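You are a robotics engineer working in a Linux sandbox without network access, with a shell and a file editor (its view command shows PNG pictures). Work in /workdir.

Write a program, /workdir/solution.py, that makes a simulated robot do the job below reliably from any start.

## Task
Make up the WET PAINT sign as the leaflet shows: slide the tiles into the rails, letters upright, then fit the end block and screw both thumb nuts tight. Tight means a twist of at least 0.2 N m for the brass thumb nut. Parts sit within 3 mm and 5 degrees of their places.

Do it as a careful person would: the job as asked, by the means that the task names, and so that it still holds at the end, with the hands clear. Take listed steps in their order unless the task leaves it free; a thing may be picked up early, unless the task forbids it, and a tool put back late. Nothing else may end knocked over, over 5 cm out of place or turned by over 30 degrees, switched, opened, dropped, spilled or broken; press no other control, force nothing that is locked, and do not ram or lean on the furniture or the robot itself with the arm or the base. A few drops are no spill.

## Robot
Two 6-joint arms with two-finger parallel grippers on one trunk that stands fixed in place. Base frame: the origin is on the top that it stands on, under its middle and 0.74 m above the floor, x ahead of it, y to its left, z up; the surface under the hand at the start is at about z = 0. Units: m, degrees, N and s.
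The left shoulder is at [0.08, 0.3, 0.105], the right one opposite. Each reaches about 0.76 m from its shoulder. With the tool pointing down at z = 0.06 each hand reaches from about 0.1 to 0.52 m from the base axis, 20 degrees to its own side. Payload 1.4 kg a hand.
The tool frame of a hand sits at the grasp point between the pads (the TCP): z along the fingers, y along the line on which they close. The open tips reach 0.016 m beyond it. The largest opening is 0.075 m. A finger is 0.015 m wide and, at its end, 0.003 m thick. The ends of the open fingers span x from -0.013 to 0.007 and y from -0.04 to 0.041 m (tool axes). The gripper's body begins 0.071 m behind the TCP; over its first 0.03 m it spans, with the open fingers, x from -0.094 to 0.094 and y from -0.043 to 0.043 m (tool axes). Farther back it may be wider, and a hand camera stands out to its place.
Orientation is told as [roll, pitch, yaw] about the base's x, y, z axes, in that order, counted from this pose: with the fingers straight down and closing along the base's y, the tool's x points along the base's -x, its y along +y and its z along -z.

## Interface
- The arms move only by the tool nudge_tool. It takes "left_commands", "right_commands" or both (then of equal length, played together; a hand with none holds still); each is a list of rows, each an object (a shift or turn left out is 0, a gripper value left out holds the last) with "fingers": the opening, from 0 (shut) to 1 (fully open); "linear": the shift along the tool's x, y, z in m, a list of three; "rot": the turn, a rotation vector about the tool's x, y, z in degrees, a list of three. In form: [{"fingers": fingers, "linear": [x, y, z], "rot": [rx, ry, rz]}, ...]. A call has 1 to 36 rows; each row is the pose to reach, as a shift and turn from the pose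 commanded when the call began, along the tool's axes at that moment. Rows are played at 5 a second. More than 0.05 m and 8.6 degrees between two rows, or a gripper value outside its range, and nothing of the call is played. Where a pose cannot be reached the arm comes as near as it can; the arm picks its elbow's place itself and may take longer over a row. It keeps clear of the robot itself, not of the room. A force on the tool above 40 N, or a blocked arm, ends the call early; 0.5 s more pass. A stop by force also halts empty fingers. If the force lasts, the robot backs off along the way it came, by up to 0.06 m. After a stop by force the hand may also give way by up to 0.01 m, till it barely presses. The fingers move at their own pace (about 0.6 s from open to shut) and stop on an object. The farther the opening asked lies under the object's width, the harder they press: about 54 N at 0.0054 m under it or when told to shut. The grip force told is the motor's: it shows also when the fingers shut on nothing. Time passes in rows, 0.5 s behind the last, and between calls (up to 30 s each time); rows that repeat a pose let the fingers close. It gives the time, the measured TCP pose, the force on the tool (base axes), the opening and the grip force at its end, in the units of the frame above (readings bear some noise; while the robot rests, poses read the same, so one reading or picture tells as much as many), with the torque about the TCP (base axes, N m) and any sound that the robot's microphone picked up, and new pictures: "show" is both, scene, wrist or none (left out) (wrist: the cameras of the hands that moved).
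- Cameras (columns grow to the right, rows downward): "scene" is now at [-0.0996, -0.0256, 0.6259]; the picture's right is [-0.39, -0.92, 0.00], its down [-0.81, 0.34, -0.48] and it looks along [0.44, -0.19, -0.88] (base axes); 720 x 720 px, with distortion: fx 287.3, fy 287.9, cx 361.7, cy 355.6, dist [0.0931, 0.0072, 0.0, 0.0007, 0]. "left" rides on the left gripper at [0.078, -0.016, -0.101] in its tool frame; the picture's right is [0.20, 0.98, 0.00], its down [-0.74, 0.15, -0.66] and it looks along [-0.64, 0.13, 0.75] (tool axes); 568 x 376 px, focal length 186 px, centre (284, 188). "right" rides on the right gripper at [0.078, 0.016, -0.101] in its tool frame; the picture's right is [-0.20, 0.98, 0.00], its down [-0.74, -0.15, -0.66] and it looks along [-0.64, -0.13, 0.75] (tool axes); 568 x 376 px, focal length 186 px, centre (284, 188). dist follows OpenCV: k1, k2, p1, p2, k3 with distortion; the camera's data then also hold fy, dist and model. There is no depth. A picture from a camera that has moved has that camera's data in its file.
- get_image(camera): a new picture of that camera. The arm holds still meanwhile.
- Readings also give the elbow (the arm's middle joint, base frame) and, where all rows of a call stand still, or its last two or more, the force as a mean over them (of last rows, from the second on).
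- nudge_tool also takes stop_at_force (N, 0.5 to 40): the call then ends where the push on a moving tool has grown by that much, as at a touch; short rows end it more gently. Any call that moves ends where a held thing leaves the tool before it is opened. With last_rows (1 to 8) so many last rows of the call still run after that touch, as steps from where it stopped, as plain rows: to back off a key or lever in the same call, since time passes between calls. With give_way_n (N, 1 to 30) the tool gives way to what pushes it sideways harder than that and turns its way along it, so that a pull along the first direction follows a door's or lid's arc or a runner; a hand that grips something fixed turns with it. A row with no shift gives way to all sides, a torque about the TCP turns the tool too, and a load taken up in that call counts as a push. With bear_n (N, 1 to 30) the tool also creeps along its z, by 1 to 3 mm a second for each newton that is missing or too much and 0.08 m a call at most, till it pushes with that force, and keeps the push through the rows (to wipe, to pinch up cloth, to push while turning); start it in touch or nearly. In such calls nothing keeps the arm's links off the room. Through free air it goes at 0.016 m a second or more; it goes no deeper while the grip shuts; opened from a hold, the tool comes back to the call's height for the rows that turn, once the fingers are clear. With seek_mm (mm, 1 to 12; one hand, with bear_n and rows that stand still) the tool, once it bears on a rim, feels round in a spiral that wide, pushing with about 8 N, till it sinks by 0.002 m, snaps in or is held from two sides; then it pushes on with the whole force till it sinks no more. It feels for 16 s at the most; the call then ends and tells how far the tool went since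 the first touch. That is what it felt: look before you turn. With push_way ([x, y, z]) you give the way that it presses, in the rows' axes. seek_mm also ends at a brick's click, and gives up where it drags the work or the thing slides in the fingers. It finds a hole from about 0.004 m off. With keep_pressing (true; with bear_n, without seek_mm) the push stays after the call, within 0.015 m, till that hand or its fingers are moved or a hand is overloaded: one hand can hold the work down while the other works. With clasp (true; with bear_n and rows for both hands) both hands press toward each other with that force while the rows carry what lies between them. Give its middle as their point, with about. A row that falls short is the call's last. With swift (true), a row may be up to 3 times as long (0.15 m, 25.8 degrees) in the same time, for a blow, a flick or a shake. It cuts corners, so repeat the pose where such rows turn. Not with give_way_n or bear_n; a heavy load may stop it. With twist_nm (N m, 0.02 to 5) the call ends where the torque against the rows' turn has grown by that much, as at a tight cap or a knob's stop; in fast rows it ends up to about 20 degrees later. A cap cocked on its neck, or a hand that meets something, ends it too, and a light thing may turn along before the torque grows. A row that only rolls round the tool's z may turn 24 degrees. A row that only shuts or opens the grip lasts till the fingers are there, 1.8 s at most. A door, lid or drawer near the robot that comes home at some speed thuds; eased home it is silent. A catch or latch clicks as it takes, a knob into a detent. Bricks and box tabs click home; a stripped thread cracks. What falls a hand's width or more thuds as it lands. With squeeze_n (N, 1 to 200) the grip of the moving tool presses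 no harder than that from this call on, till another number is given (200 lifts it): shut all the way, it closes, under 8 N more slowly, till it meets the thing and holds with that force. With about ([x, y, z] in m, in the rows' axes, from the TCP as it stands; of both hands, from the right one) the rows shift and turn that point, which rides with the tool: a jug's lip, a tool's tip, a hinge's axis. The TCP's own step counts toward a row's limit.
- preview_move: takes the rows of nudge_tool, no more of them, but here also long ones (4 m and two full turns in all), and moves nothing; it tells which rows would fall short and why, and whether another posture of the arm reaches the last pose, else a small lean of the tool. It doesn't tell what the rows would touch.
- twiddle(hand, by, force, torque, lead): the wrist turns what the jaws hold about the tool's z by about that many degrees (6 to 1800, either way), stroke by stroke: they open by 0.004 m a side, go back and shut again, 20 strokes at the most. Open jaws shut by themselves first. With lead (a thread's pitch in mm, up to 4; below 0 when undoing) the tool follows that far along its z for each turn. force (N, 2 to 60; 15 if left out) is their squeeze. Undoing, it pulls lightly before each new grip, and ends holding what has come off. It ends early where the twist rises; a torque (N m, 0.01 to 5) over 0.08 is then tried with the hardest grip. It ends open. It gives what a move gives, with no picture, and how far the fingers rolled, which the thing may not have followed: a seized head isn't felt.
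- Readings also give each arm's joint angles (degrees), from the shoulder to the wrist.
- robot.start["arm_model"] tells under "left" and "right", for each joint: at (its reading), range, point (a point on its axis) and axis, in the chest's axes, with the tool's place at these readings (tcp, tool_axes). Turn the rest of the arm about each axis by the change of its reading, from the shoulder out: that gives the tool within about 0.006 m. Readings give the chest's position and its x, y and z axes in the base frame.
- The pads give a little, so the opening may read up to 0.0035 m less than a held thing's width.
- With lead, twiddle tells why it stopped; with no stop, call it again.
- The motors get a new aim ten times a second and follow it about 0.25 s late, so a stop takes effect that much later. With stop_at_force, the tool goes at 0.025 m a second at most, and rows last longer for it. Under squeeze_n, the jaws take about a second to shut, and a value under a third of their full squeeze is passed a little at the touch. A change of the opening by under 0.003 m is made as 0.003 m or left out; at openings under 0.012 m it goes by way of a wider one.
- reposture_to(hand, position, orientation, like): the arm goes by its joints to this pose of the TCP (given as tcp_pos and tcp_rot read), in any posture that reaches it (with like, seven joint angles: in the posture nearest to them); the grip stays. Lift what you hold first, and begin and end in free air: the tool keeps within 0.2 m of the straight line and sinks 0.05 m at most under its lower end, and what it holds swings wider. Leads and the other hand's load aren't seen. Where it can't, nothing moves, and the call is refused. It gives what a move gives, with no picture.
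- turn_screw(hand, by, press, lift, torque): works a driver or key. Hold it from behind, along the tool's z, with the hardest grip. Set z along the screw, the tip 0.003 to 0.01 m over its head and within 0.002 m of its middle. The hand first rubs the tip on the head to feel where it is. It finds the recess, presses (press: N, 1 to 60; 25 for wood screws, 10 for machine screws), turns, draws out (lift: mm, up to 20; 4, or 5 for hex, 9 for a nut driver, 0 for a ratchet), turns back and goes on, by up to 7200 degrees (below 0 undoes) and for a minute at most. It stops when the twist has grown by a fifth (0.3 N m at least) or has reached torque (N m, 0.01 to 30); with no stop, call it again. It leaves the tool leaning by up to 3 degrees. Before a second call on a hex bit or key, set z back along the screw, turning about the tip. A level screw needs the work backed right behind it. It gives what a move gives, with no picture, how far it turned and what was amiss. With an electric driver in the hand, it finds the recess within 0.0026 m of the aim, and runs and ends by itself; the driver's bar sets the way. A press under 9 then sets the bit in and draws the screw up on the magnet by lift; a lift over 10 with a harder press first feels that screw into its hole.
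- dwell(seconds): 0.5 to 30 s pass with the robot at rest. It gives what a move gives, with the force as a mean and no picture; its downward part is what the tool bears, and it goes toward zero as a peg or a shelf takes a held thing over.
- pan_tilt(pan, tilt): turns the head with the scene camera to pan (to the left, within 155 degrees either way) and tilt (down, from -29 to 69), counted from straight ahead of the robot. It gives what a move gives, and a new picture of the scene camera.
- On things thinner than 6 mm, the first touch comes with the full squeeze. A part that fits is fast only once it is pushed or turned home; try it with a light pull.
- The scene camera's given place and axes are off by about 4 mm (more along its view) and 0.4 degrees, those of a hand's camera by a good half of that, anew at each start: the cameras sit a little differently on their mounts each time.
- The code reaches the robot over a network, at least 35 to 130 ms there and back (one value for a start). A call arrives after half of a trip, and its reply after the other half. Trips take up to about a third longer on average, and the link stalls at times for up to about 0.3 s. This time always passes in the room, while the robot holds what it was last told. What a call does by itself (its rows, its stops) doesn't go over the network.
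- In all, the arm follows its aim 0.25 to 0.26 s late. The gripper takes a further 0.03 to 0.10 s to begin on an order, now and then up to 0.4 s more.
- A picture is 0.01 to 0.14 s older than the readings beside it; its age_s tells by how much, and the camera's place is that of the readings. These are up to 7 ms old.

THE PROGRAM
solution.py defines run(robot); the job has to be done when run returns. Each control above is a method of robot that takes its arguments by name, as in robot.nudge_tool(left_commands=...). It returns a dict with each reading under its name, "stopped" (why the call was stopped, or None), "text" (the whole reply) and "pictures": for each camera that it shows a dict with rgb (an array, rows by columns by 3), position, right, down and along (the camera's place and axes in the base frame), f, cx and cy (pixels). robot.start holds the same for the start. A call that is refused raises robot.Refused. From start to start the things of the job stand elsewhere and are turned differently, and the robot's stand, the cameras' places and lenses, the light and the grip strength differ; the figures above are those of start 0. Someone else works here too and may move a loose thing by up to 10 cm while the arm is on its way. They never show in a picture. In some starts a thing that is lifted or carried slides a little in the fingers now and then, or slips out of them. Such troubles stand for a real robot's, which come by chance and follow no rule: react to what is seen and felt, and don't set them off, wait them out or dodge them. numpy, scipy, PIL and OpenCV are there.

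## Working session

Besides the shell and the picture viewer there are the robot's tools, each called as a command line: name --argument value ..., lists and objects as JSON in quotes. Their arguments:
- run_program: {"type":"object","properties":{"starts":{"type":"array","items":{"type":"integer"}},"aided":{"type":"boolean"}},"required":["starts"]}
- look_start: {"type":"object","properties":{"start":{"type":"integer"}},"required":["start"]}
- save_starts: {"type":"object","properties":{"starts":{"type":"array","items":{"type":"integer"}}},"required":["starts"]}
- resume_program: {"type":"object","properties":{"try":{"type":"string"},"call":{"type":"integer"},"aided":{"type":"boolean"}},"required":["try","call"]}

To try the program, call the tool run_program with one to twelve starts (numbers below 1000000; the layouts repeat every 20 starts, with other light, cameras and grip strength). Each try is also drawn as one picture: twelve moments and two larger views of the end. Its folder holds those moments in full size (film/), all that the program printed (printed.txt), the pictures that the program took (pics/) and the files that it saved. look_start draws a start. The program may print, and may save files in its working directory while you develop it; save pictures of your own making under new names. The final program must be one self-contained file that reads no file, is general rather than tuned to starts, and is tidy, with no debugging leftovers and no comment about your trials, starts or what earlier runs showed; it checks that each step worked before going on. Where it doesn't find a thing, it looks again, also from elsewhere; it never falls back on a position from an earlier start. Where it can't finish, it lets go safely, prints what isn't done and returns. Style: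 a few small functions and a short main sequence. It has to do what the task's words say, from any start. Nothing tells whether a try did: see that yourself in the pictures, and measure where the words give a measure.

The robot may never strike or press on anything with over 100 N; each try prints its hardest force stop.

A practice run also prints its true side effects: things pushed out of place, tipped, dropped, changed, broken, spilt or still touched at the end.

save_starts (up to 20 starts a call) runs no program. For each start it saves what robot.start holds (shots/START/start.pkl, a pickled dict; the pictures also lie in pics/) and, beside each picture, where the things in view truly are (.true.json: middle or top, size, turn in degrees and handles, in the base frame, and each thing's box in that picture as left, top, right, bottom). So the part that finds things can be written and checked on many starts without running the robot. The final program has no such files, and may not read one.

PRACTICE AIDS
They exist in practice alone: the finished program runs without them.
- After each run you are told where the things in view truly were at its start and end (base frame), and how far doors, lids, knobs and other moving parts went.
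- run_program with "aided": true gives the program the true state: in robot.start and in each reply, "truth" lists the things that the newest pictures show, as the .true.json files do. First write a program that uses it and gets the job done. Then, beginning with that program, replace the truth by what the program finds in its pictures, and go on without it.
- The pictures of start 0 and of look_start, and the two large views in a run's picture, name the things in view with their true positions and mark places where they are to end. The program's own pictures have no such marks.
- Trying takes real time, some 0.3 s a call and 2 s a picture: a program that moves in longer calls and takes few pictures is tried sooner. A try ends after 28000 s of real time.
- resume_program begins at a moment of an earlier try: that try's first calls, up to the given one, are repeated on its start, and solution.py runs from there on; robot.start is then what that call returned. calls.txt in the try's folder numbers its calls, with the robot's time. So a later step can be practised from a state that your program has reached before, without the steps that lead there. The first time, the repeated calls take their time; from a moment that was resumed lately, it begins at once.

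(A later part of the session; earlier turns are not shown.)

```bash
cd /workdir && cat src/g_steps.py
```

```text
# ---------------------------------------------------------------- seeing and handling

class Hands:
    """Looks for parts, picks them up and passes them on."""

    def __init__(self, robot):
        self.robot, self.bench = robot, Bench()
        self.arms = [Arm(robot, "left"), Arm(robot, "right")]
        self.belief, self.setbacks = Belief(self.arms), 0

    def survey(self):
        for arm in self.arms:
            arm.park()
        reply = self.robot.pan_tilt(pan=(0, -20, 20)[self.setbacks % 3], tilt=62)
        self.bench.survey(View(reply["pictures"]["scene"]))
        self.belief.drop_things()

    def calibrate(self):
        """Finds everything, and learns the errors of both arms afresh from a few views of the board."""
        self.belief = Belief(self.arms)
        self.survey()
        for arm in self.arms:
            x, y = self.bench.board.pose[:2, 3] - arm.base
            swing = min(arm.inward * np.degrees(np.arctan2(y, x)), 45) - 3 * self.setbacks
            for less, radius, height, roll in ((0, 0.25, 0.11, 0), (5, 0.36, 0.09, -45), (40, 0.28, 0.1, 70)):
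                arm.travel(arm.around(swing - less, radius, height, arm.inward * roll), opening=FULL_OPENING)
                self.look(arm, None if less else self.bench.board)
            arm.park()

    def find(self, kind):
        """The loose part of this kind that is nearest to the board's open end; searches the table if none is known."""
        sweeps = [(arm, swing, roll) for arm in self.arms[::-1] for swing, roll in ((0, -90), (-40, 90), (-40, -90), (30, 90), (0, 0))]
        while not (found := [part for part in self.bench.loose if part.kind == kind]):
            if not sweeps:
                raise Trouble(f"no {kind} part is to be found")
            arm, swing, roll = sweeps.pop(0)
            self.arms[1 - self.arms.index(arm)].park()
            arm.travel(arm.around(swing, 0.25, 0.15, roll), opening=FULL_OPENING)
            self.bench.add_seen(self.look(arm))
        return min(found, key=lambda part: norm(part.pose[:3, 3] - self.bench.seat(STUD_X, 0, 0)[:3, 3]))

    def look(self, arm, wanted=None):
        """Measures the hand, what it holds and the things round it against each other; wanted has to show."""
        view = arm.view()
        near = [thing for thing in self.bench.things if thing is wanted or thing is not arm.held
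                and norm(thing.pose[:2, 3] - view.pose[:2, 3]) < 0.25 + thing.shape.size.max() / 2]
        if arm.held:
            self.check_grip(arm, view, near)
        if not any(self.belief.measure(arm, view, near, wanted, effort) for effort in range(3)) and wanted:
            if wanted in self.bench.loose:
                self.bench.loose.remove(wanted)
            raise Trouble(f"the {wanted.kind} is not where it was")
        return view

    def check_grip(self, arm, view, scenery):
        """Measures how the held part sits in the fingers."""
        part = arm.held
        for doubt, reaches in ((2, (5, 3, 2, 2)), (6, (14, 10, 7, 5, 3, 2, 2))):
            arm.carry()
            fit(view, [part], scenery + [part], independent(EXACT, spread(doubt, doubt, doubt, doubt)), reaches)
            if view.support([part], scenery + [part]) > LEAST_SUPPORT[part.kind]:
                arm.grip = inv(part.pose) @ arm.pose
                corners = np.array(list(itertools.product((-0.53, 0.53), (-0.52, 0.52), (0, 1)))) * part.shape.size
                view.solids.append((hull_planes(apply(inv(view.pose) @ part.pose, corners)), HAND, HAND))
                return
        arm.carry()
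        raise Trouble(f"the {part.kind} sits badly in the hand")

    def pick(self, arm, part, grip, opening):
        planned = part.pose
        arm.travel(arm.leaned(raised(part.pose @ grip, 35 * MM)), opening=opening)
        self.look(arm, part)
        if (abs(twist_between(planned, part.pose)) > spread(20, 20, 20, 20)).any():
            raise Trouble(f"the {part.kind} has been moved")
        arm.line(raised(part.pose @ grip, 15 * MM))
        self.look(arm, part)
        arm.settle(raised(part.pose @ grip, 12 * MM), spread(1.2, 2, 1, 1))
        arm.line(part.pose @ grip, 6 * MM)
        if arm.settle(part.pose @ grip, spread(1.2, 1, 1, 1), 4)[2] < -3 * MM:
            raise Trouble(f"the fingers do not get down beside the {part.kind}")
        arm.fingers(0)
        if abs(part.shape.size[:2] - arm.opening).min() > 4 * MM:
            raise Trouble(f"the fingers missed the {part.kind}")
        arm.held, arm.grip, arm.came_from = part, inv(part.pose) @ arm.pose, part.pose
        arm.rise(15 * MM)

    def set_down(self, arm, spot):
        part = arm.held
        arm.travel(arm.leaned(raised(spot @ arm.grip, 20 * MM)))
        self.look(arm)
        arm.line(raised(spot @ arm.grip, -2 * MM), 4 * MM)
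        if part.pose[2, 3] > spot[2, 3] + 6 * MM:
            raise Trouble(f"something is in the way of the {part.kind}")
        part.pose, part.doubt = frame((*part.pose[:2, 3], spot[2, 3]), yaw_of(part.pose)), level(6, 3)
        self.let_go(arm)

    def let_go(self, arm):
        arm.held = None
        arm.fingers(arm.opening + 8 * MM)
        arm.rise(25 * MM)

    def fetch(self, part, places):
        """Gets a part into a hand that can take it to one of the places, given in the board's frame.

        Returns the arm, the grip that was planned and the place.
        """
        for _ in range(3):
            goals = self.bench.board.pose @ places
            arm, grip, opening, goal = plan_move(self.arms, self.bench.things, part, goals, self.setbacks)
            self.pick(arm, part, grip, opening)
            if np.ndim(goal) == 0:
                return arm, grip, places[goal]
            self.set_down(arm, goal)
        raise Trouble(f"the {part.kind} cannot be brought to the board")

    def free_hands(self):
        """Puts back what a hand holds and lifts the hands clear."""
        for arm in self.arms:
            if arm.came_from is None:
                arm.held = None
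            if arm.held:
                with contextlib.suppress(Trouble):
                    arm.rise(15 * MM)
                    self.set_down(arm, arm.came_from)
            if arm.held:
                with contextlib.suppress(Trouble):
                    arm.line(raised(arm.pose, arm.came_from[2, 3] - arm.held.pose[2, 3]), 4 * MM)
            if not arm.parked:
                with contextlib.suppress(Trouble):
                    self.let_go(arm)

    def persist(self, name, step, *args):
        """Does a step; after a mishap it frees the hands, finds everything anew and tries again."""
        for self.setbacks in range(7):
            try:
                if self.setbacks:
                    self.free_hands()
                    self.calibrate() if self.setbacks == 4 else self.survey()
                return step(*args)
            except (Trouble, self.robot.Refused) as mishap:
                print(f"{name}: {mishap}")
        raise Trouble(name)


# ---------------------------------------------------------------- the steps of the leaflet

APRON_X, ENTERED_X, FINGER_GAP = 137, 77, 7
PITCH, NUT_CAUGHT, TIGHT = 1.0, STUD_TOP - 6, 0.26


def on_board(*places):
    """Poses in the board's frame, from x, y, z (mm) and turn."""
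    return np.array([frame(np.array(place[:3]) * MM, *place[3:]) for place in places])


def home_x(index):
    return STOP_X + (index + 0.5) * TILE_WIDTH


class SignMaker(Hands):
    def row(self, y):
        return [part for part in self.bench.fitted if part.kind in GLYPHS and abs(self.bench.place_of(part)[1] - y) < 10]

    def shove_row(self, tiles, y, x):
        """Notes that the last of the tiles in a rail has pushed the others on, and how roughly that is known."""
        for tile in tiles[::-1]:
            x = min(x, self.bench.place_of(tile)[0])
            tile.pose, tile.doubt = self.bench.seat(x, y, DECK), level(4, 2)
            x -= TILE_WIDTH

    def fit_tile(self, letter, y, index):
        """Slides a tile into its rail, far enough to leave room for the next."""
        tile, row = self.find(letter), self.row(y)
        end = max(ENTERED_X, home_x(index) + FINGER_GAP)
        x, side, _, turn = self.bench.place_of(tile)
        if abs(side - y) < 5 and abs(wrap(turn, SYMMETRY.get(letter, 360))) < 10 and 0 < x < APRON_X - 5:
            arm = self.push(row + [tile], y, end)
        else:
            arm, grip, _ = self.fetch(tile, on_board((APRON_X, y, DECK + 15), (APRON_X, y, DECK), (end, y, DECK))[None])
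            self.slide(arm, grip, y, end)
            self.shove_row(row, y, end + 3 - TILE_WIDTH - FINGER_GAP)
            self.shove_row([tile], y, end + 3)
        self.look(arm, tile)
        x, side, _, turn = self.bench.place_of(tile)
        if x > end + 9 or abs(side - y) > 2.5 or abs(turn) > 5:
            raise Trouble("the tile is not in its rail")
        self.bench.loose.remove(tile)
        self.bench.fitted.append(tile)

    def slide(self, arm, grip, y, end):
        """Lays the held tile before the rail and slides it in between the loosened fingers."""
        seat = self.bench.seat
        arm.travel(arm.leaned(seat(APRON_X, y, DECK + 30) @ arm.grip))
        self.look(arm, self.bench.board)
        arm.line(seat(APRON_X, y, DECK + 5) @ arm.grip)
        self.look(arm, self.bench.board)
        if (abs(arm.settle(seat(APRON_X, y, DECK + 0.5) @ arm.grip, spread(0.9, 1, 1, 1))) > spread(2.5, 2.5, 4, 4)).any():
            raise Trouble("the tile does not come to lie before its rail")
        arm.held = None
        arm.fingers((TILE_WIDTH + 3.5) * MM)
        arm.line(seat(end, y, DECK + 0.5) @ grip, 6 * MM)
        arm.rise(25 * MM)

    def push(self, tiles, y, x):
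        """Pushes the last of the tiles along its rail to x with shut fingers; returns the arm."""
        start, end = self.bench.place_of(tiles[-1])[0] + TILE_WIDTH / 2 + 14, x + TILE_WIDTH / 2 + 2
        way = on_board((start, y, DECK + 20), (start, y, DECK), (end, y, DECK))
        grips, leans = grips_of((90, 270), 5)
        sites = (self.bench.board.pose @ way)[None]
        costs = strains(self.arms, sites, grips) + leans + [[[arm.parked]] for arm in self.arms]
        arm, _, choice = easiest(self.arms, costs, sites, grips)
        grip = grips[choice]
        arm.travel(self.bench.board.pose @ way[0] @ grip, opening=0)
        self.look(arm, self.bench.board)
        arm.line(self.bench.board.pose @ way[1] @ grip)
        arm.settle(self.bench.board.pose @ way[1] @ grip, spread(1.5, 1, 1.5, 1.5), 4)
        arm.line(self.bench.board.pose @ way[2] @ grip, 4 * MM)
        arm.settle(self.bench.board.pose @ way[2] @ grip, spread(1.2, 2, 3, 3), 2)
        arm.line(self.bench.seat(end + 10, y, DECK + 25) @ grip)
        self.shove_row(tiles, y, x)
        return arm

    def pack_row(self, y):
        """Pushes a full row up to the fixed block."""
        row, more = self.row(y), 1.5
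        for _ in range(3):
            arm = self.push(row, y, home_x(len(row) - 1) - more)
            for index, tile in enumerate(row):
                tile.pose = self.bench.seat(home_x(index), y, DECK)
            self.look(arm, row[-1])
            short = self.bench.place_of(row[-1])[0] - home_x(len(row) - 1)
            if short < 1.3:
                break
            more += min(short, 2.5)
        else:
            raise Trouble("the row does not go home")
        for index, tile in enumerate(row):
            tile.pose = self.bench.seat(home_x(index), y, DECK)
        self.bench.fix(row)

    def onto_stud(self, arm, place, within):
        """Centres the held part over the stud tips and lowers it 5 mm onto them; place is in the board's frame."""
        def goal(height):
            return raised(self.bench.board.pose @ place, height * MM) @ arm.grip

        arm.travel(arm.leaned(goal(12)))
        self.look(arm, self.bench.board)
        arm.line(goal(3))
        for _ in range(2):
            self.look(arm, self.bench.board)
            arm.settle(goal(1.5), within, 12)
        arm.settle(goal(-5), within, 5)

    def fit_block(self):
        block, seat = self.find("block"), self.bench.seat
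        places = np.array([on_board(*[(STUD_X, 0, z, turn) for z in (STUD_TOP, STUD_TOP + 5, DECK)]) for turn in (0, 180)])
        arm, _, place = self.fetch(block, places)
        for _ in range(4):
            self.onto_stud(arm, place[0], spread(0.35, 1, 0.7, 0.2))
            if self.bench.place_of(block)[2] < STUD_TOP - 3:
                break
        else:
            raise Trouble("the block does not go onto the studs")
        arm.came_from = None
        arm.line(raised(self.bench.board.pose @ place[2], 3 * MM) @ arm.grip, 3 * MM)
        self.let_go(arm)
        self.bench.board.shape = joined(self.bench.board, [Thing("shadow", seat(RAIL_END - 0.5, 0, DECK))])
        block.pose, block.doubt = self.bench.board.pose @ place[2], spread(0.5, 3, 1, 0.3)
        self.look(arm, block)
        x, y, z, turn = self.bench.place_of(block)
        if z > DECK + 2.5:
            raise Trouble("the block is not down")
        block.pose = seat(x, y, DECK) @ frame(yaw=turn)
        self.bench.fix([block])

    def fit_nut(self, y):
        started = [part for part in self.bench.loose if part.kind == "nut"
                   and norm(np.subtract(self.bench.place_of(part)[:2], (STUD_X, y))) < 10]
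        nut = started[0] if started else self.start_nut(y)
        self.tighten(nut, y)
        self.bench.fix([nut])

    def start_nut(self, y):
        """Sets a nut on its stud and turns it till the thread catches."""
        nut = self.find("nut")
        places = np.array([on_board(*[(STUD_X, y, STUD_TOP + 3, turn - k) for k in (0, 35, 70)]) for turn in range(0, 360, 30)])
        arm, _, place = self.fetch(nut, places)
        top, origin = raised(place[0], -3 * MM), arm.came_from

        def turn(turns, depth):
            arm.follow([raised(self.bench.board.pose @ top, -depth * MM) @ frame(yaw=-k) @ arm.grip for k in turns])

        for _ in range(4):
            self.onto_stud(arm, top, spread(0.4, 1, 1, 2))
            arm.came_from = None
            turn(range(10, 71, 10), 8)
            self.look(arm)
            if self.bench.place_of(nut)[2] < NUT_CAUGHT + 2:
                self.let_go(arm)
                return nut
            turn(range(60, -1, -10), 2)
            arm.came_from = origin
        raise Trouble("the nut does not catch")

    def plan_strokes(self, y):
        """The arm, the grip and the turns of the longest easy stroke round a stud."""
        arcs = [np.linspace(start, start - span, 7) for span in (198, 160, 120, 80, 50) for start in range(0, 360, 15)]
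        sites = self.bench.board.pose @ np.array([on_board((STUD_X, y, STUD_TOP + 10, arc[0]), *[(STUD_X, y, NUT_CAUGHT - 3, turn) for turn in arc])
                                                  for arc in arcs])
        grips, leans = grips_of([0], 5.5)
        costs = strains(self.arms, sites, grips) + leans + [[(200 - np.ptp(arc)) / 12] for arc in arcs]
        costs += chance(costs.shape, self.setbacks) + [[[arm.parked]] for arm in self.arms]
        arm, site, grip = easiest(self.arms, costs, sites, grips)
        return arm, grips[grip], arcs[site]

    def tighten(self, nut, y):
        """Screws a nut down stroke by stroke, till the wrist feels that it is tight."""
        arm, grip, arc = self.plan_strokes(y)
        height, friction = np.clip(self.bench.place_of(nut)[2], DECK + BLOCK_HEIGHT, NUT_CAUGHT), [0.12]

        def stroke(turns):
            return [self.bench.seat(STUD_X, y, height) @ frame(yaw=turn) @ grip for turn in turns]

        arm.travel(raised(stroke(arc)[0], 18 * MM), opening=42 * MM)
        for _ in range(int(3600 / np.ptp(arc))):
            nut.pose, nut.doubt = self.bench.seat(STUD_X, y, height), spread(0.5, 1, 0.05, 0.05)
            self.look(arm, self.bench.board)
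            arm.line(stroke(arc)[0])
            arm.settle(stroke(arc)[0], spread(1.2, 1.2, 1.5, 3), 4)
            arm.fingers(0)
            if abs(arm.opening - nut.shape.size[0]) > 4 * MM:
                raise Trouble("the fingers missed the nut")
            if not arm.follow(stroke(arc[1:]), turn=6, twist_nm=0.22):
                friction.append(arm.twist)
            elif self.wring(arm) - np.median(friction) > TIGHT:
                break
            turned = arc[0] - yaw_of(inv(self.bench.board.pose) @ arm.pose @ inv(grip))
            height = max(height - PITCH * (wrap(turned - 100) + 100) / 360, DECK + BLOCK_HEIGHT)
            arm.fingers(42 * MM)
            arm.follow(stroke([turn for turn in arc[::-1] if arc[0] - turn <= wrap(turned - 100) + 110]), turn=6)
        else:
            raise Trouble("the nut does not get tight")
        self.let_go(arm)
        nut.pose, nut.doubt = self.bench.seat(STUD_X, y, DECK + BLOCK_HEIGHT), spread(0.5, 2, 0.05, 0.05)
        self.look(arm, nut)
        if self.bench.place_of(nut)[2] > DECK + BLOCK_HEIGHT + 2.5:
            raise Trouble("the nut is tight but not down")

    def wring(self, arm):
        """Turns the gripped nut on in small steps; returns the highest twist that the wrist felt."""
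        most = 0
        for _ in range(14):
            arm.play([nudged(arm.aim, np.radians([0, 0, 0, 0, 0, -3]))] * 4)
            most = max(most, arm.twist)
            if most > 0.5:
                break
        return most


def run(robot):
    maker = SignMaker(robot)
    try:
        maker.persist("finding the parts", maker.calibrate)
        for word, y in ROWS:
            for index, letter in enumerate(word):
                maker.persist(f"tile {index + 1} of {word}", maker.fit_tile, letter, y, index)
            maker.persist(f"pushing {word} home", maker.pack_row, y)
        maker.persist("the end block", maker.fit_block)
        for y in (STUD_Y, -STUD_Y):
            maker.persist("a thumb nut", maker.fit_nut, y)
        print("The sign is made up.")
    except Trouble as step:
        print(f"Not done: {step} and what follows it.")
    maker.free_hands()
    for arm in maker.arms:
        with contextlib.suppress(Trouble):
            arm.park()
```

```bash
cd /workdir && cat src/e_arm.py src/f_plan.py
```

```text
# ---------------------------------------------------------------- the arms

DOWN = np.diag([-1.0, 1, -1, 1])
JOINTS = [0, 1, 3, 4, 5, 6]
FULL_OPENING, FINGER_TIP, CARRY_HEIGHT = 75 * MM, 16 * MM, 70 * MM
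SHOULDER_OUT, UPPER_ARM, FOREARM, WRIST_LINK, FOREARM_SET = 0.02, 0.264, 0.2523, 0.0741, np.radians(13.74)
WRIST_IN_TOOL, LEAST_ELBOW = np.array([-0.044, 0, -0.1663, 1]), np.radians(29)


def hand_solids(tool_in_camera, opening):
    """What the gripper may hide from its own camera."""
    parts = [[(x, y, z) for x in (-40, 22) for y in (-48, 48) for z in (-69, -170)]]
    for side in (-1, 1):
        rings = (((-7, 9.5), (-1, 3), 18), ((-15, 10), (-1, 5), 9), ((-64, 14), (-1, 27), -70))
        parts.append([(x, side * (opening / 2 / MM + y), z) for xs, ys, z in rings for x in xs for y in ys])
    return [(hull_planes(apply(tool_in_camera, np.array(part) * MM)), HAND, HAND) for part in parts]


class Linkage:
    """The geometry of one arm, and the errors of its readings as its camera has measured them.

    The errors are the offsets of the six joints, a twist of the arm's foot and a twist of its flange.
    rest is what they leave unexplained at the place of the last picture.
    """

    def __init__(self, start, hand):
        model, chest = start["arm_model"][hand], np.array(start["chest position"])
        self.hand, self.inward = hand, 1 if hand == "right" else -1
        self.zero, self.limits = np.radians(model["at"])[JOINTS], np.radians(model["range"])[JOINTS]
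        self.limits[2, 0] = LEAST_ELBOW
        self.points, self.axes = np.array(model["point"])[JOINTS] + chest, np.array(model["axis"])[JOINTS]
        self.axes /= norm(self.axes, axis=1, keepdims=True)
        self.tool = frame(np.array(model["tcp"]) + chest)
        self.tool[:3, :3] = Rotation.from_matrix(np.array(model["tool_axes"]).T).as_matrix()
        self.base = self.points[0, :2]
        self.forget()

    def forget(self):
        """Drops what has been measured; returns the covariance of the errors, which are least in the arm's middle."""
        self.errors, self.rest, self.rest_at = np.zeros(18), np.zeros(6), np.zeros(3)
        mix = np.eye(18)
        mix[6:9] -= self.slopes(self.posture(self.around(0, 0.31, 0.1)), np.eye(4))[:3]
        mix[6:9, 6:9] = np.eye(3)
        offsets = np.radians([0.8, 1.2, 1.2, 4, 2, 2])
        return mix @ independent(offsets, spread(4, 4, 1, 0.4), spread(1.5, 1.5, 0.6, 0.6)) @ mix.T

    def correct(self, change):
        self.errors = self.errors + change

    def forward(self, joints):
        """Tool pose and Jacobian at these joint angles."""
        T, points, axes = np.eye(4), np.zeros((6, 3)), np.zeros((6, 3))
        for k, R in enumerate(Rotation.from_rotvec(self.axes * (joints - self.zero)[:, None]).as_matrix()):
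            points[k], axes[k] = apply(T, self.points[k]), T[:3, :3] @ self.axes[k]
            T[:3, 3], T[:3, :3] = points[k] - T[:3, :3] @ R @ self.points[k], T[:3, :3] @ R
        T = T @ self.tool
        return T, np.vstack([np.cross(axes, T[:3, 3] - points).T, axes.T])

    def posture(self, T):
        """Rough joint angles for any array of tool poses; the elbow stays straight where they are too far."""
        x, y, z = np.moveaxis(T[..., :3, :] @ WRIST_IN_TOOL - (*self.base, self.points[1, 2]), -1, 0)
        swing = np.arctan2(y, x)
        cos, sin = np.cos(swing)[..., None], np.sin(swing)[..., None]
        ahead, aside = cos * T[..., 0, :3] + sin * T[..., 1, :3], cos * T[..., 1, :3] - sin * T[..., 0, :3]
        dip = np.arctan2(-T[..., 2, 2], ahead[..., 2])
        out, up = np.hypot(x, y) - SHOULDER_OUT - WRIST_LINK * np.cos(dip), z + WRIST_LINK * np.sin(dip)
        bend = np.arccos(np.clip((out ** 2 + up ** 2 - UPPER_ARM ** 2 - FOREARM ** 2) / (2 * UPPER_ARM * FOREARM), -1, 1))
        upper = np.arctan2(up, out) + np.arctan2(FOREARM * np.sin(bend), UPPER_ARM + FOREARM * np.cos(bend))
        tip, roll = np.arcsin(aside[..., 2]), np.arctan2(aside[..., 0], aside[..., 1])
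        return np.stack([self.inward * swing, np.pi / 2 - upper, bend + FOREARM_SET, dip + upper - bend - FOREARM_SET,
                         np.pi / 2 - self.inward * tip, self.inward * roll], -1)

    def inverse(self, T):
        """Exact joint angles for one tool pose."""
        joints = self.posture(T)
        for _ in range(4):
            there, J = self.forward(joints)
            joints = joints + np.linalg.solve(J.T @ J + 1e-6 * np.eye(6), J.T @ twist_between(there, T))
            joints[2] = max(joints[2], FOREARM_SET + 0.1)
        return joints

    def ends(self, errors):
        """The errors of foot and flange as poses."""
        foot = frame((*self.base, 0))
        return nudged(foot, errors[6:12]) @ inv(foot), nudged(np.eye(4), errors[12:])

    def modelled(self, joints, errors):
        foot, flange = self.ends(errors)
        return foot @ self.forward(joints + errors[:6])[0] @ flange

    def slopes(self, joints, mount):
        """How the errors twist something that rides on the tool."""
        T, *others = (self.modelled(joints, self.errors + step) @ mount for step in 1e-6 * np.eye(19, 18, -1))
        return np.array([twist_between(T, other) for other in others]).T / 1e-6

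    def rest_near(self, T):
        return self.rest * np.exp(-(norm(T[:3, 3] - self.rest_at) / 0.2) ** 2)

    def truly(self, joints):
        """The true pose of the tool where the motors read these angles."""
        T = self.modelled(joints, self.errors)
        return nudged(T, self.rest_near(T))

    def solve(self, T):
        """The angles that the motors read where the tool truly is at T."""
        foot, flange = self.ends(self.errors)
        return self.inverse(inv(foot) @ nudged(T, -self.rest_near(T)) @ inv(flange)) - self.errors[:6]

    def angles(self, T):
        """The same, roughly, for any array of true poses."""
        foot, flange = self.ends(self.errors)
        return self.posture(inv(foot) @ T @ inv(flange)) - self.errors[:6]

    def room(self, T):
        """Degrees left to the nearest end of a joint at these true poses."""
        joints = self.angles(T)
        return np.degrees(np.minimum(joints - self.limits[:, 0], self.limits[:, 1] - joints).min(-1))

    def strain(self, T):
        """How hard true poses are for the arm: 0 in easy reach, infinite out of it."""
        room, near_mast = self.room(T), np.maximum(np.degrees(self.angles(T)[..., 0]) - 60, 0)
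        return np.where(room > 2.5, (np.maximum(14 - room, 0) / 4) ** 2 + (near_mast / 10) ** 2, np.inf)

    def leaned(self, T):
        """T, or T leaned about the finger tips as far as the arm's reach asks."""
        swing = self.inward * self.posture(T)[0]
        for lean in np.radians(np.arange(0, 50, 2)):
            turned = nudged(T, lean * np.array([0, 0, 0, np.sin(swing), -np.cos(swing), 0]))
            turned[:3, 3] += FINGER_TIP * (T[:3, 2] - turned[:3, 2])
            if self.room(turned) > 2:
                return turned
        return T

    def around(self, swing, radius, height, roll=0):
        """An upright tool pose, with the wrist at this radius from the arm's base, swung toward the mast."""
        wrist = frame((*self.base, height), self.inward * swing) @ frame((radius, 0, 0), roll) @ DOWN
        return self.leaned(wrist @ frame((-WRIST_IN_TOOL[0], 0, 0)))

    def gate(self, T):
        """A pose near T from which the hand can swing and roll clear of the mast and of its own shoulder."""
        swing, radius = np.degrees(self.posture(T)[0]), norm((T @ WRIST_IN_TOOL)[:2] - self.base)
        now, clear = (frame((*self.base, 0), self.inward * angle) for angle in (swing, min(swing, 55)))
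        return self.leaned(clear @ frame((max(0.25 - radius, 0), 0, 0)) @ inv(now) @ T)


class Arm(Linkage):
    """One arm, moved in true poses. held is the part in its hand, grip the tool's pose in that part's frame."""

    def __init__(self, robot, hand):
        super().__init__(robot.start, hand)
        self.robot, self.parked = robot, False
        self.held = self.grip = self.came_from = None
        self.take(robot.start)
        self.aim, self.lens, self.lens_support = self.read, np.eye(4), 0

    def take(self, reply):
        """Notes a reply's readings."""
        roll, pitch, yaw = reply[self.hand + "_tcp_rot"]
        self.read = frame(reply[self.hand + "_tcp_pos"], yaw, pitch, roll) @ DOWN
        self.opening, self.twist = reply[self.hand + "_grip_width"], reply[self.hand + "_wrist_torque"][2]
        self.joints = self.inverse(self.read)
        self.carry()

    def carry(self):
        self.pose = self.truly(self.joints)
        if self.held:
            self.held.pose = self.pose @ inv(self.grip)

    def commands(self, aims, opening=None):
        """The rows that lead through these poses; their turn counts on past half a revolution."""
        rows, last = [], np.zeros(3)
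        fingers = {} if opening is None else {"fingers": float(min(opening / FULL_OPENING, 1))}
        for aim in aims:
            shift, turn = np.split(twist_between(np.eye(4), inv(self.aim) @ aim), 2)
            last = min(turn, turn * (1 - 2 * np.pi / max(norm(turn), 1e-9)), key=lambda way: norm(way - last))
            rows.append({"linear": shift.tolist(), "rot": np.degrees(last).tolist(), **fingers})
        return {self.hand + "_commands": rows}

    def play(self, aims, opening=None, **options):
        """Commands a list of poses, as read. Tells whether a twist stopped them; any other stop is Trouble."""
        for first in range(0, len(aims), 36):
            part = aims[first:first + 36]
            reply = self.robot.nudge_tool(**self.commands(part, opening), **options)
            self.take(reply)
            self.aim = self.read if reply["stopped"] or "out of reach" in reply["text"] else part[-1]
            if self.held and self.opening < self.held.shape.size[0] - 6 * MM:
                self.held = None
                raise Trouble(f"a part slipped out of the {self.hand} hand")
            if reply["stopped"] and "twist_nm" in options and "torque grew" in reply["stopped"]:
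                return True
            if reply["stopped"]:
                raise Trouble(reply["stopped"])
        return False

    def follow(self, goals, step=30 * MM, turn=5.5, **options):
        """Goes through true poses, the joints turning evenly between them and the height changing evenly too."""
        aims, last = [], self.joints
        for goal in goals:
            joints = self.solve(goal)
            way = np.array([self.forward(q)[0] for q in np.linspace(last, joints, 7)])
            steps = np.array([twist_between(a, b) for a, b in zip(way, way[1:])])
            count = int(6 * max(norm(steps[:, :3], axis=1).max() / step, np.degrees(norm(steps[:, 3:], axis=1).max()) / turn)) + 1
            for share in np.arange(1, count + 1) / count:
                aims.append(self.forward(last + (joints - last) * share)[0])
                aims[-1][2, 3] = way[0, 2, 3] + (way[-1, 2, 3] - way[0, 2, 3]) * share
            last = joints
        return self.play(aims, **options)

    def line(self, goal, step=10 * MM, **options):
        """Moves the tool straight to a true pose."""
        twist = twist_between(self.pose, goal)
        count = int(norm(twist[:3]) / step) + 1
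        return self.follow([nudged(self.pose, twist * k / count) for k in range(1, count + 1)], **options)

    def rise(self, height):
        """Lifts the hand; where the robot bars that, next to the arm's own foot, it first slides outward."""
        outward = self.read[:2, 3] - self.base
        if norm(outward) < 0.16 and self.short_rows([self.leaned(raised(self.pose, height))]):
            self.line(frame((*outward / norm(outward) * 25 * MM, 4 * MM)) @ self.pose)
        self.line(self.leaned(raised(self.pose, height)))

    def settle(self, goal, within, tries=8):
        """Creeps to a true pose against the joints' friction; returns the twist that is left."""
        most = spread(6, 6, 2, 2)
        for _ in range(tries):
            if (abs(twist_between(self.pose, goal)) <= within).all():
                break
            lead = twist_between(self.read, self.aim) + 0.9 * twist_between(self.read, self.forward(self.solve(goal))[0])
            self.play([nudged(self.read, np.clip(lead, -most, most))])
        return twist_between(self.pose, goal)

    def fingers(self, opening):
        self.play([self.aim], opening)

    def travel(self, goal, **options):
        """Goes over everything on the table to a true pose."""
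        start = self.around(0, 0.25, 0.16) if self.parked else self.pose
        start, end = (self.leaned(raised(T, max(CARRY_HEIGHT - T[2, 3], 0))) for T in (start, goal))
        way = [self.around(-100, 0.25, 0.16)] if self.parked else []
        near = abs(self.posture(start) - self.posture(end)).max() < np.radians(20)
        way += [start] + ([] if near else [self.gate(T) for T in (start, end)]) + [end, goal]
        self.parked = False
        self.follow(way, **options)

    def park(self):
        """Swings out to the side, clear of the other arm and of the scene camera's view."""
        if not self.parked:
            start = self.leaned(raised(self.pose, max(CARRY_HEIGHT - self.pose[2, 3], 0)))
            swing = min(np.degrees(self.joints[0]), 55)
            self.follow([start, self.gate(start), self.around(swing, 0.25, 0.16),
                         self.around(-100, 0.25, 0.16), self.around(-100, 0.31, 0.16)])
            self.fingers(FULL_OPENING)
            self.parked = True

    def short_rows(self, poses):
        """The numbers of those true poses, taken in turn, that the robot says it would not reach."""
        text = self.robot.preview_move(**self.commands([self.forward(self.solve(T))[0] for T in poses]))["text"]
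        return [int(row) for row in re.findall(r"\d+", text.split("(")[0])]

    def can(self, poses):
        """Whether the robot itself is out of the way at these true poses, and some millimetres round them."""
        swings = np.linspace(min(np.degrees(self.joints[0]), 55), min(np.degrees(self.posture(poses[0])[0]), 55), 4)
        way = [self.around(swing, 0.3, 0.1) for swing in swings] + [self.gate(poses[0])]
        shifts = itertools.cycle(frame((x * 6 * MM, y * 6 * MM, 0)) for x, y in ((1, 0), (0, 1), (-1, 0), (0, -1)))
        tested = [next(shifts) @ T for T in np.repeat(poses, 4 if len(poses) < 5 else 3, 0)]
        return all(row <= len(way) for row in self.short_rows(way + tested))

    def find_lens(self, view):
        """Measures from the open fingers how the camera sits against its given place; the clearest picture counts."""
        given, fingers = view.pose, [Thing("fingers", self.read)]
        fit(view, fingers, fingers, independent(spread(2.5, 3, 0.25, 0.25), EXACT), (10, 6, 4, 3, 2, 2))
        if (support := view.support(fingers, fingers)) > self.lens_support:
            self.lens, self.lens_support = inv(given) @ view.pose, support
        view.pose = given

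    def view(self):
        """A new picture from the hand's camera, placed where the camera is believed to be."""
        view = View(self.robot.get_image(camera=self.hand)["pictures"][self.hand])
        if self.opening > FULL_OPENING - 0.3 * MM:
            self.find_lens(view)
        view.mount, self.rest = inv(self.read) @ view.pose @ self.lens, np.zeros(6)
        self.carry()
        view.pose, view.solids = self.pose @ view.mount, hand_solids(inv(view.mount), self.opening)
        return view


# ---------------------------------------------------------------- learning from the hand cameras

LEAST_SUPPORT = dict.fromkeys(SHAPES, 0.55) | {"board": 0.42, "block": 0.4, "back": 0.4, "nut": 0.45}
JITTER, DRIFT = spread(1.2, 1, 0.25, 0.25), spread(0.3, 0.05, 0.03, 0.15)


class Belief:
    """A Kalman filter over the errors of both arms and the poses of the things."""

    def __init__(self, arms):
        self.arms, self.cov = arms, block_diag(*[arm.forget() for arm in arms])
        for arm in arms:
            arm.carry()
        self.drop_things()

    def drop_things(self):
        self.rows = {arm: np.arange(18) + 18 * k for k, arm in enumerate(self.arms)}
        self.cov = self.cov[:36, :36]

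    def expect(self, arm, view, things, jitter):
        """How the twists of camera and things hang on the filter's state, and their covariance."""
        for thing in things:
            if thing not in self.rows:
                self.rows[thing], self.cov = np.arange(6) + len(self.cov), np.pad(self.cov, (0, 6))
            self.cov[self.rows[thing], self.rows[thing]] += thing.doubt ** 2
            thing.doubt = DRIFT
        picks = np.eye(len(self.cov))
        A = np.vstack([arm.slopes(arm.joints, view.mount) @ picks[self.rows[arm]]] + [picks[self.rows[t]] for t in things])
        return A, A @ self.cov @ A.T + independent(jitter, np.zeros(6 * len(things)))

    def update(self, A, prior, twists, cov):
        gain = self.cov @ A.T @ inv(prior)
        change = gain @ twists
        self.cov = self.cov - gain @ (prior - cov) @ gain.T
        self.cov = (self.cov + self.cov.T) / 2 + np.diag((0.1 * change) ** 2)
        for owner, rows in self.rows.items():
            owner.correct(change[rows])

    def measure(self, arm, view, things, wanted, effort):
        """Learns from a picture if it shows the wanted thing (or any, with none); effort widens the search."""
        if wanted and effort:
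            wanted.doubt = spread(8, 3, 6, 4) if effort == 2 and wanted.kind in STOCK else level(4 * effort, 2 * effort)
        A, prior = self.expect(arm, view, things, JITTER * (1 + 2 * effort))
        movers = [view] + things
        expected = [mover.pose for mover in movers]
        if effort or np.degrees(np.diag(prior)[3:6].max() ** 0.5) > 1:
            line_up(view, things, prior[:6, :6])
        if effort == 2 and wanted and wanted.kind in STOCK:
            score, pose = best_match(view, wanted.kind, wanted.pose[:3, 3], 35 * MM)
            wanted.pose = like(wanted.pose, pose, wanted.kind) if score > 0.55 else wanted.pose
        fit(view, things, things, prior, (8, 5, 3, 2), expected)
        unseen = [thing for thing in things if view.support([thing], things) < LEAST_SUPPORT[thing.kind]]
        cov = fit(view, things, things, prior, (2,), expected, unseen)
        good = wanted not in unseen if wanted else view.support(things, things) > 0.55
        twists, tool = [twist_between(T, mover.pose) for mover, T in zip(movers, expected)], view.pose @ inv(view.mount)
        for mover, T in zip(movers, expected):
            mover.pose = T
        if good:
            self.update(A, prior, np.concatenate(twists), cov)
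            view.pose, arm.rest_at = tool @ view.mount, tool[:3, 3]
            arm.rest = twist_between(arm.modelled(arm.joints, arm.errors), tool)
            arm.carry()
        return good


# ---------------------------------------------------------------- choosing hand, grip and way

LEANS = (0, 8, -8, 16, -16, 24, -24, 32, -32)
RELAY_COST, ROBOT_FRONT = 8, 0.115


def grips_of(turns, above):
    """Tool poses in a part's frame, the finger tips this far (mm) above its foot, and the cost of their lean."""
    choices = list(itertools.product(turns, LEANS))
    grips = [frame((0, 0, above * MM), turn, lean) @ frame((0, 0, FINGER_TIP)) @ DOWN for turn, lean in choices]
    return np.array(grips), np.array([(lean / 8) ** 2 for _, lean in choices])


def chance(shape, setbacks):
    """Extra costs that make a repeated attempt differ from the one before."""
    return np.random.default_rng(setbacks).random(shape) * 2 * setbacks


def across(grip):
    """Whether a grip closes along the part's x."""
    return abs(grip[..., 0, 1]) > 0.7


def crowding(part, grip, opening, things):
    """The cost of bringing the open fingers close to other things."""
    half = opening / 2 / MM
    points = [(x, side * (half + y), z) for z, wide, thick in ((16, 2, 3), (8, 6, 5), (-10, 9, 9))
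              for x in (-wide, wide) for y in (0, thick) for side in (-1, 1)]
    gap = clearance(apply(part.pose @ grip, np.array(points) * MM), [t for t in things if t is not part]).min()
    return max(3 - gap / MM, 0) ** 2


def strains(arms, sites, grips):
    """The worst strain along each site's poses, by arm, site and grip."""
    return np.array([arm.strain(sites[:, :, None] @ grips).max(1) for arm in arms])


def free_spots(part, things):
    """Places on the bare table between the arms with room for the part and the fingers: from above, then down."""
    spots = np.array([frame((x, y, 0), yaw) for x in np.arange(0.14, 0.43, 0.02) for y in np.arange(-0.24, 0.25, 0.02)
                      for yaw in range(0, 360, 30)])
    outline = apply(spots, part.foot(1.1, 3) + (0, 0, 2 * MM))
    clear = clearance(outline, [t for t in things if t is not part]).min(1) > 20 * MM
    spots = spots[clear & (outline[..., 0].min(1) > ROBOT_FRONT)]
    return np.stack([raised(spots, 20 * MM), spots, spots], 1)


def easiest(arms, costs, sites, grips, source=None):
    """The cheapest arm, site and grip that keep clear of the robot itself; the other arm is parked for it."""
    known = {}

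    def can(arm, poses, grip):
        key = arm.hand, grip, poses.tobytes()
        if key not in known:
            known[key] = arm.can(poses @ grips[grip])
        return known[key]

    while np.isfinite(costs.min()) and len(known) < 200:
        a, site, grip = np.unravel_index(costs.argmin(), costs.shape)
        arms[1 - a].park()
        if source is not None and not can(arms[a], source, grip):
            costs[a, :, grip] = np.inf
        elif not can(arms[a], sites[site], grip):
            costs[a, site, grip] = np.inf
            costs[a, site] += 0.3
        else:
            return arms[a], site, grip
        costs[a] += 0.3
    raise Trouble("no hand reaches the place")


def plan_move(arms, things, part, places, setbacks):
    """Arm, grip and opening that take a part to one of the places, or to a spot from which a hand can.

    Also returns the index of that place or the pose of that spot. After setbacks the choice varies.
    """
    turns = {"nut": range(0, 360, 30), "block": (90, 270)}.get(part.kind, range(0, 360, 90))
    grips, leans = grips_of(turns, 4.5 if part.kind in GLYPHS else 5.5)
    fitting = across(grips) | (part.kind == "nut")
    widths = np.where(fitting, *part.shape.size[:2])
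    openings = np.where(setbacks % 2, FULL_OPENING, widths + (12 if part.kind == "nut" else 8) * MM)
    source = np.array([raised(part.pose, 15 * MM), part.pose])
    take = strains(arms, source[None], grips) + leans + np.where(fitting, 0, 3)
    take += [crowding(part, *choice, things) for choice in zip(grips, openings)] + chance(take.shape, setbacks)
    sites, put = places, strains(arms, places, grips) + np.where(fitting, 0, np.inf)
    if setbacks or (take + put).min() > 1:
        spots = free_spots(part, things)
        there = strains(arms, spots, grips)
        onward = (there + put.min(1, keepdims=True) + leans).min((0, 2))
        sites, put = np.concatenate([places, spots]), np.concatenate([put, there + onward[:, None] + RELAY_COST], 1)
    arm, site, grip = easiest(arms, take + put, sites, grips, source)
    return arm, grips[grip], openings[grip], (site if site < len(places) else sites[site, 1])
```

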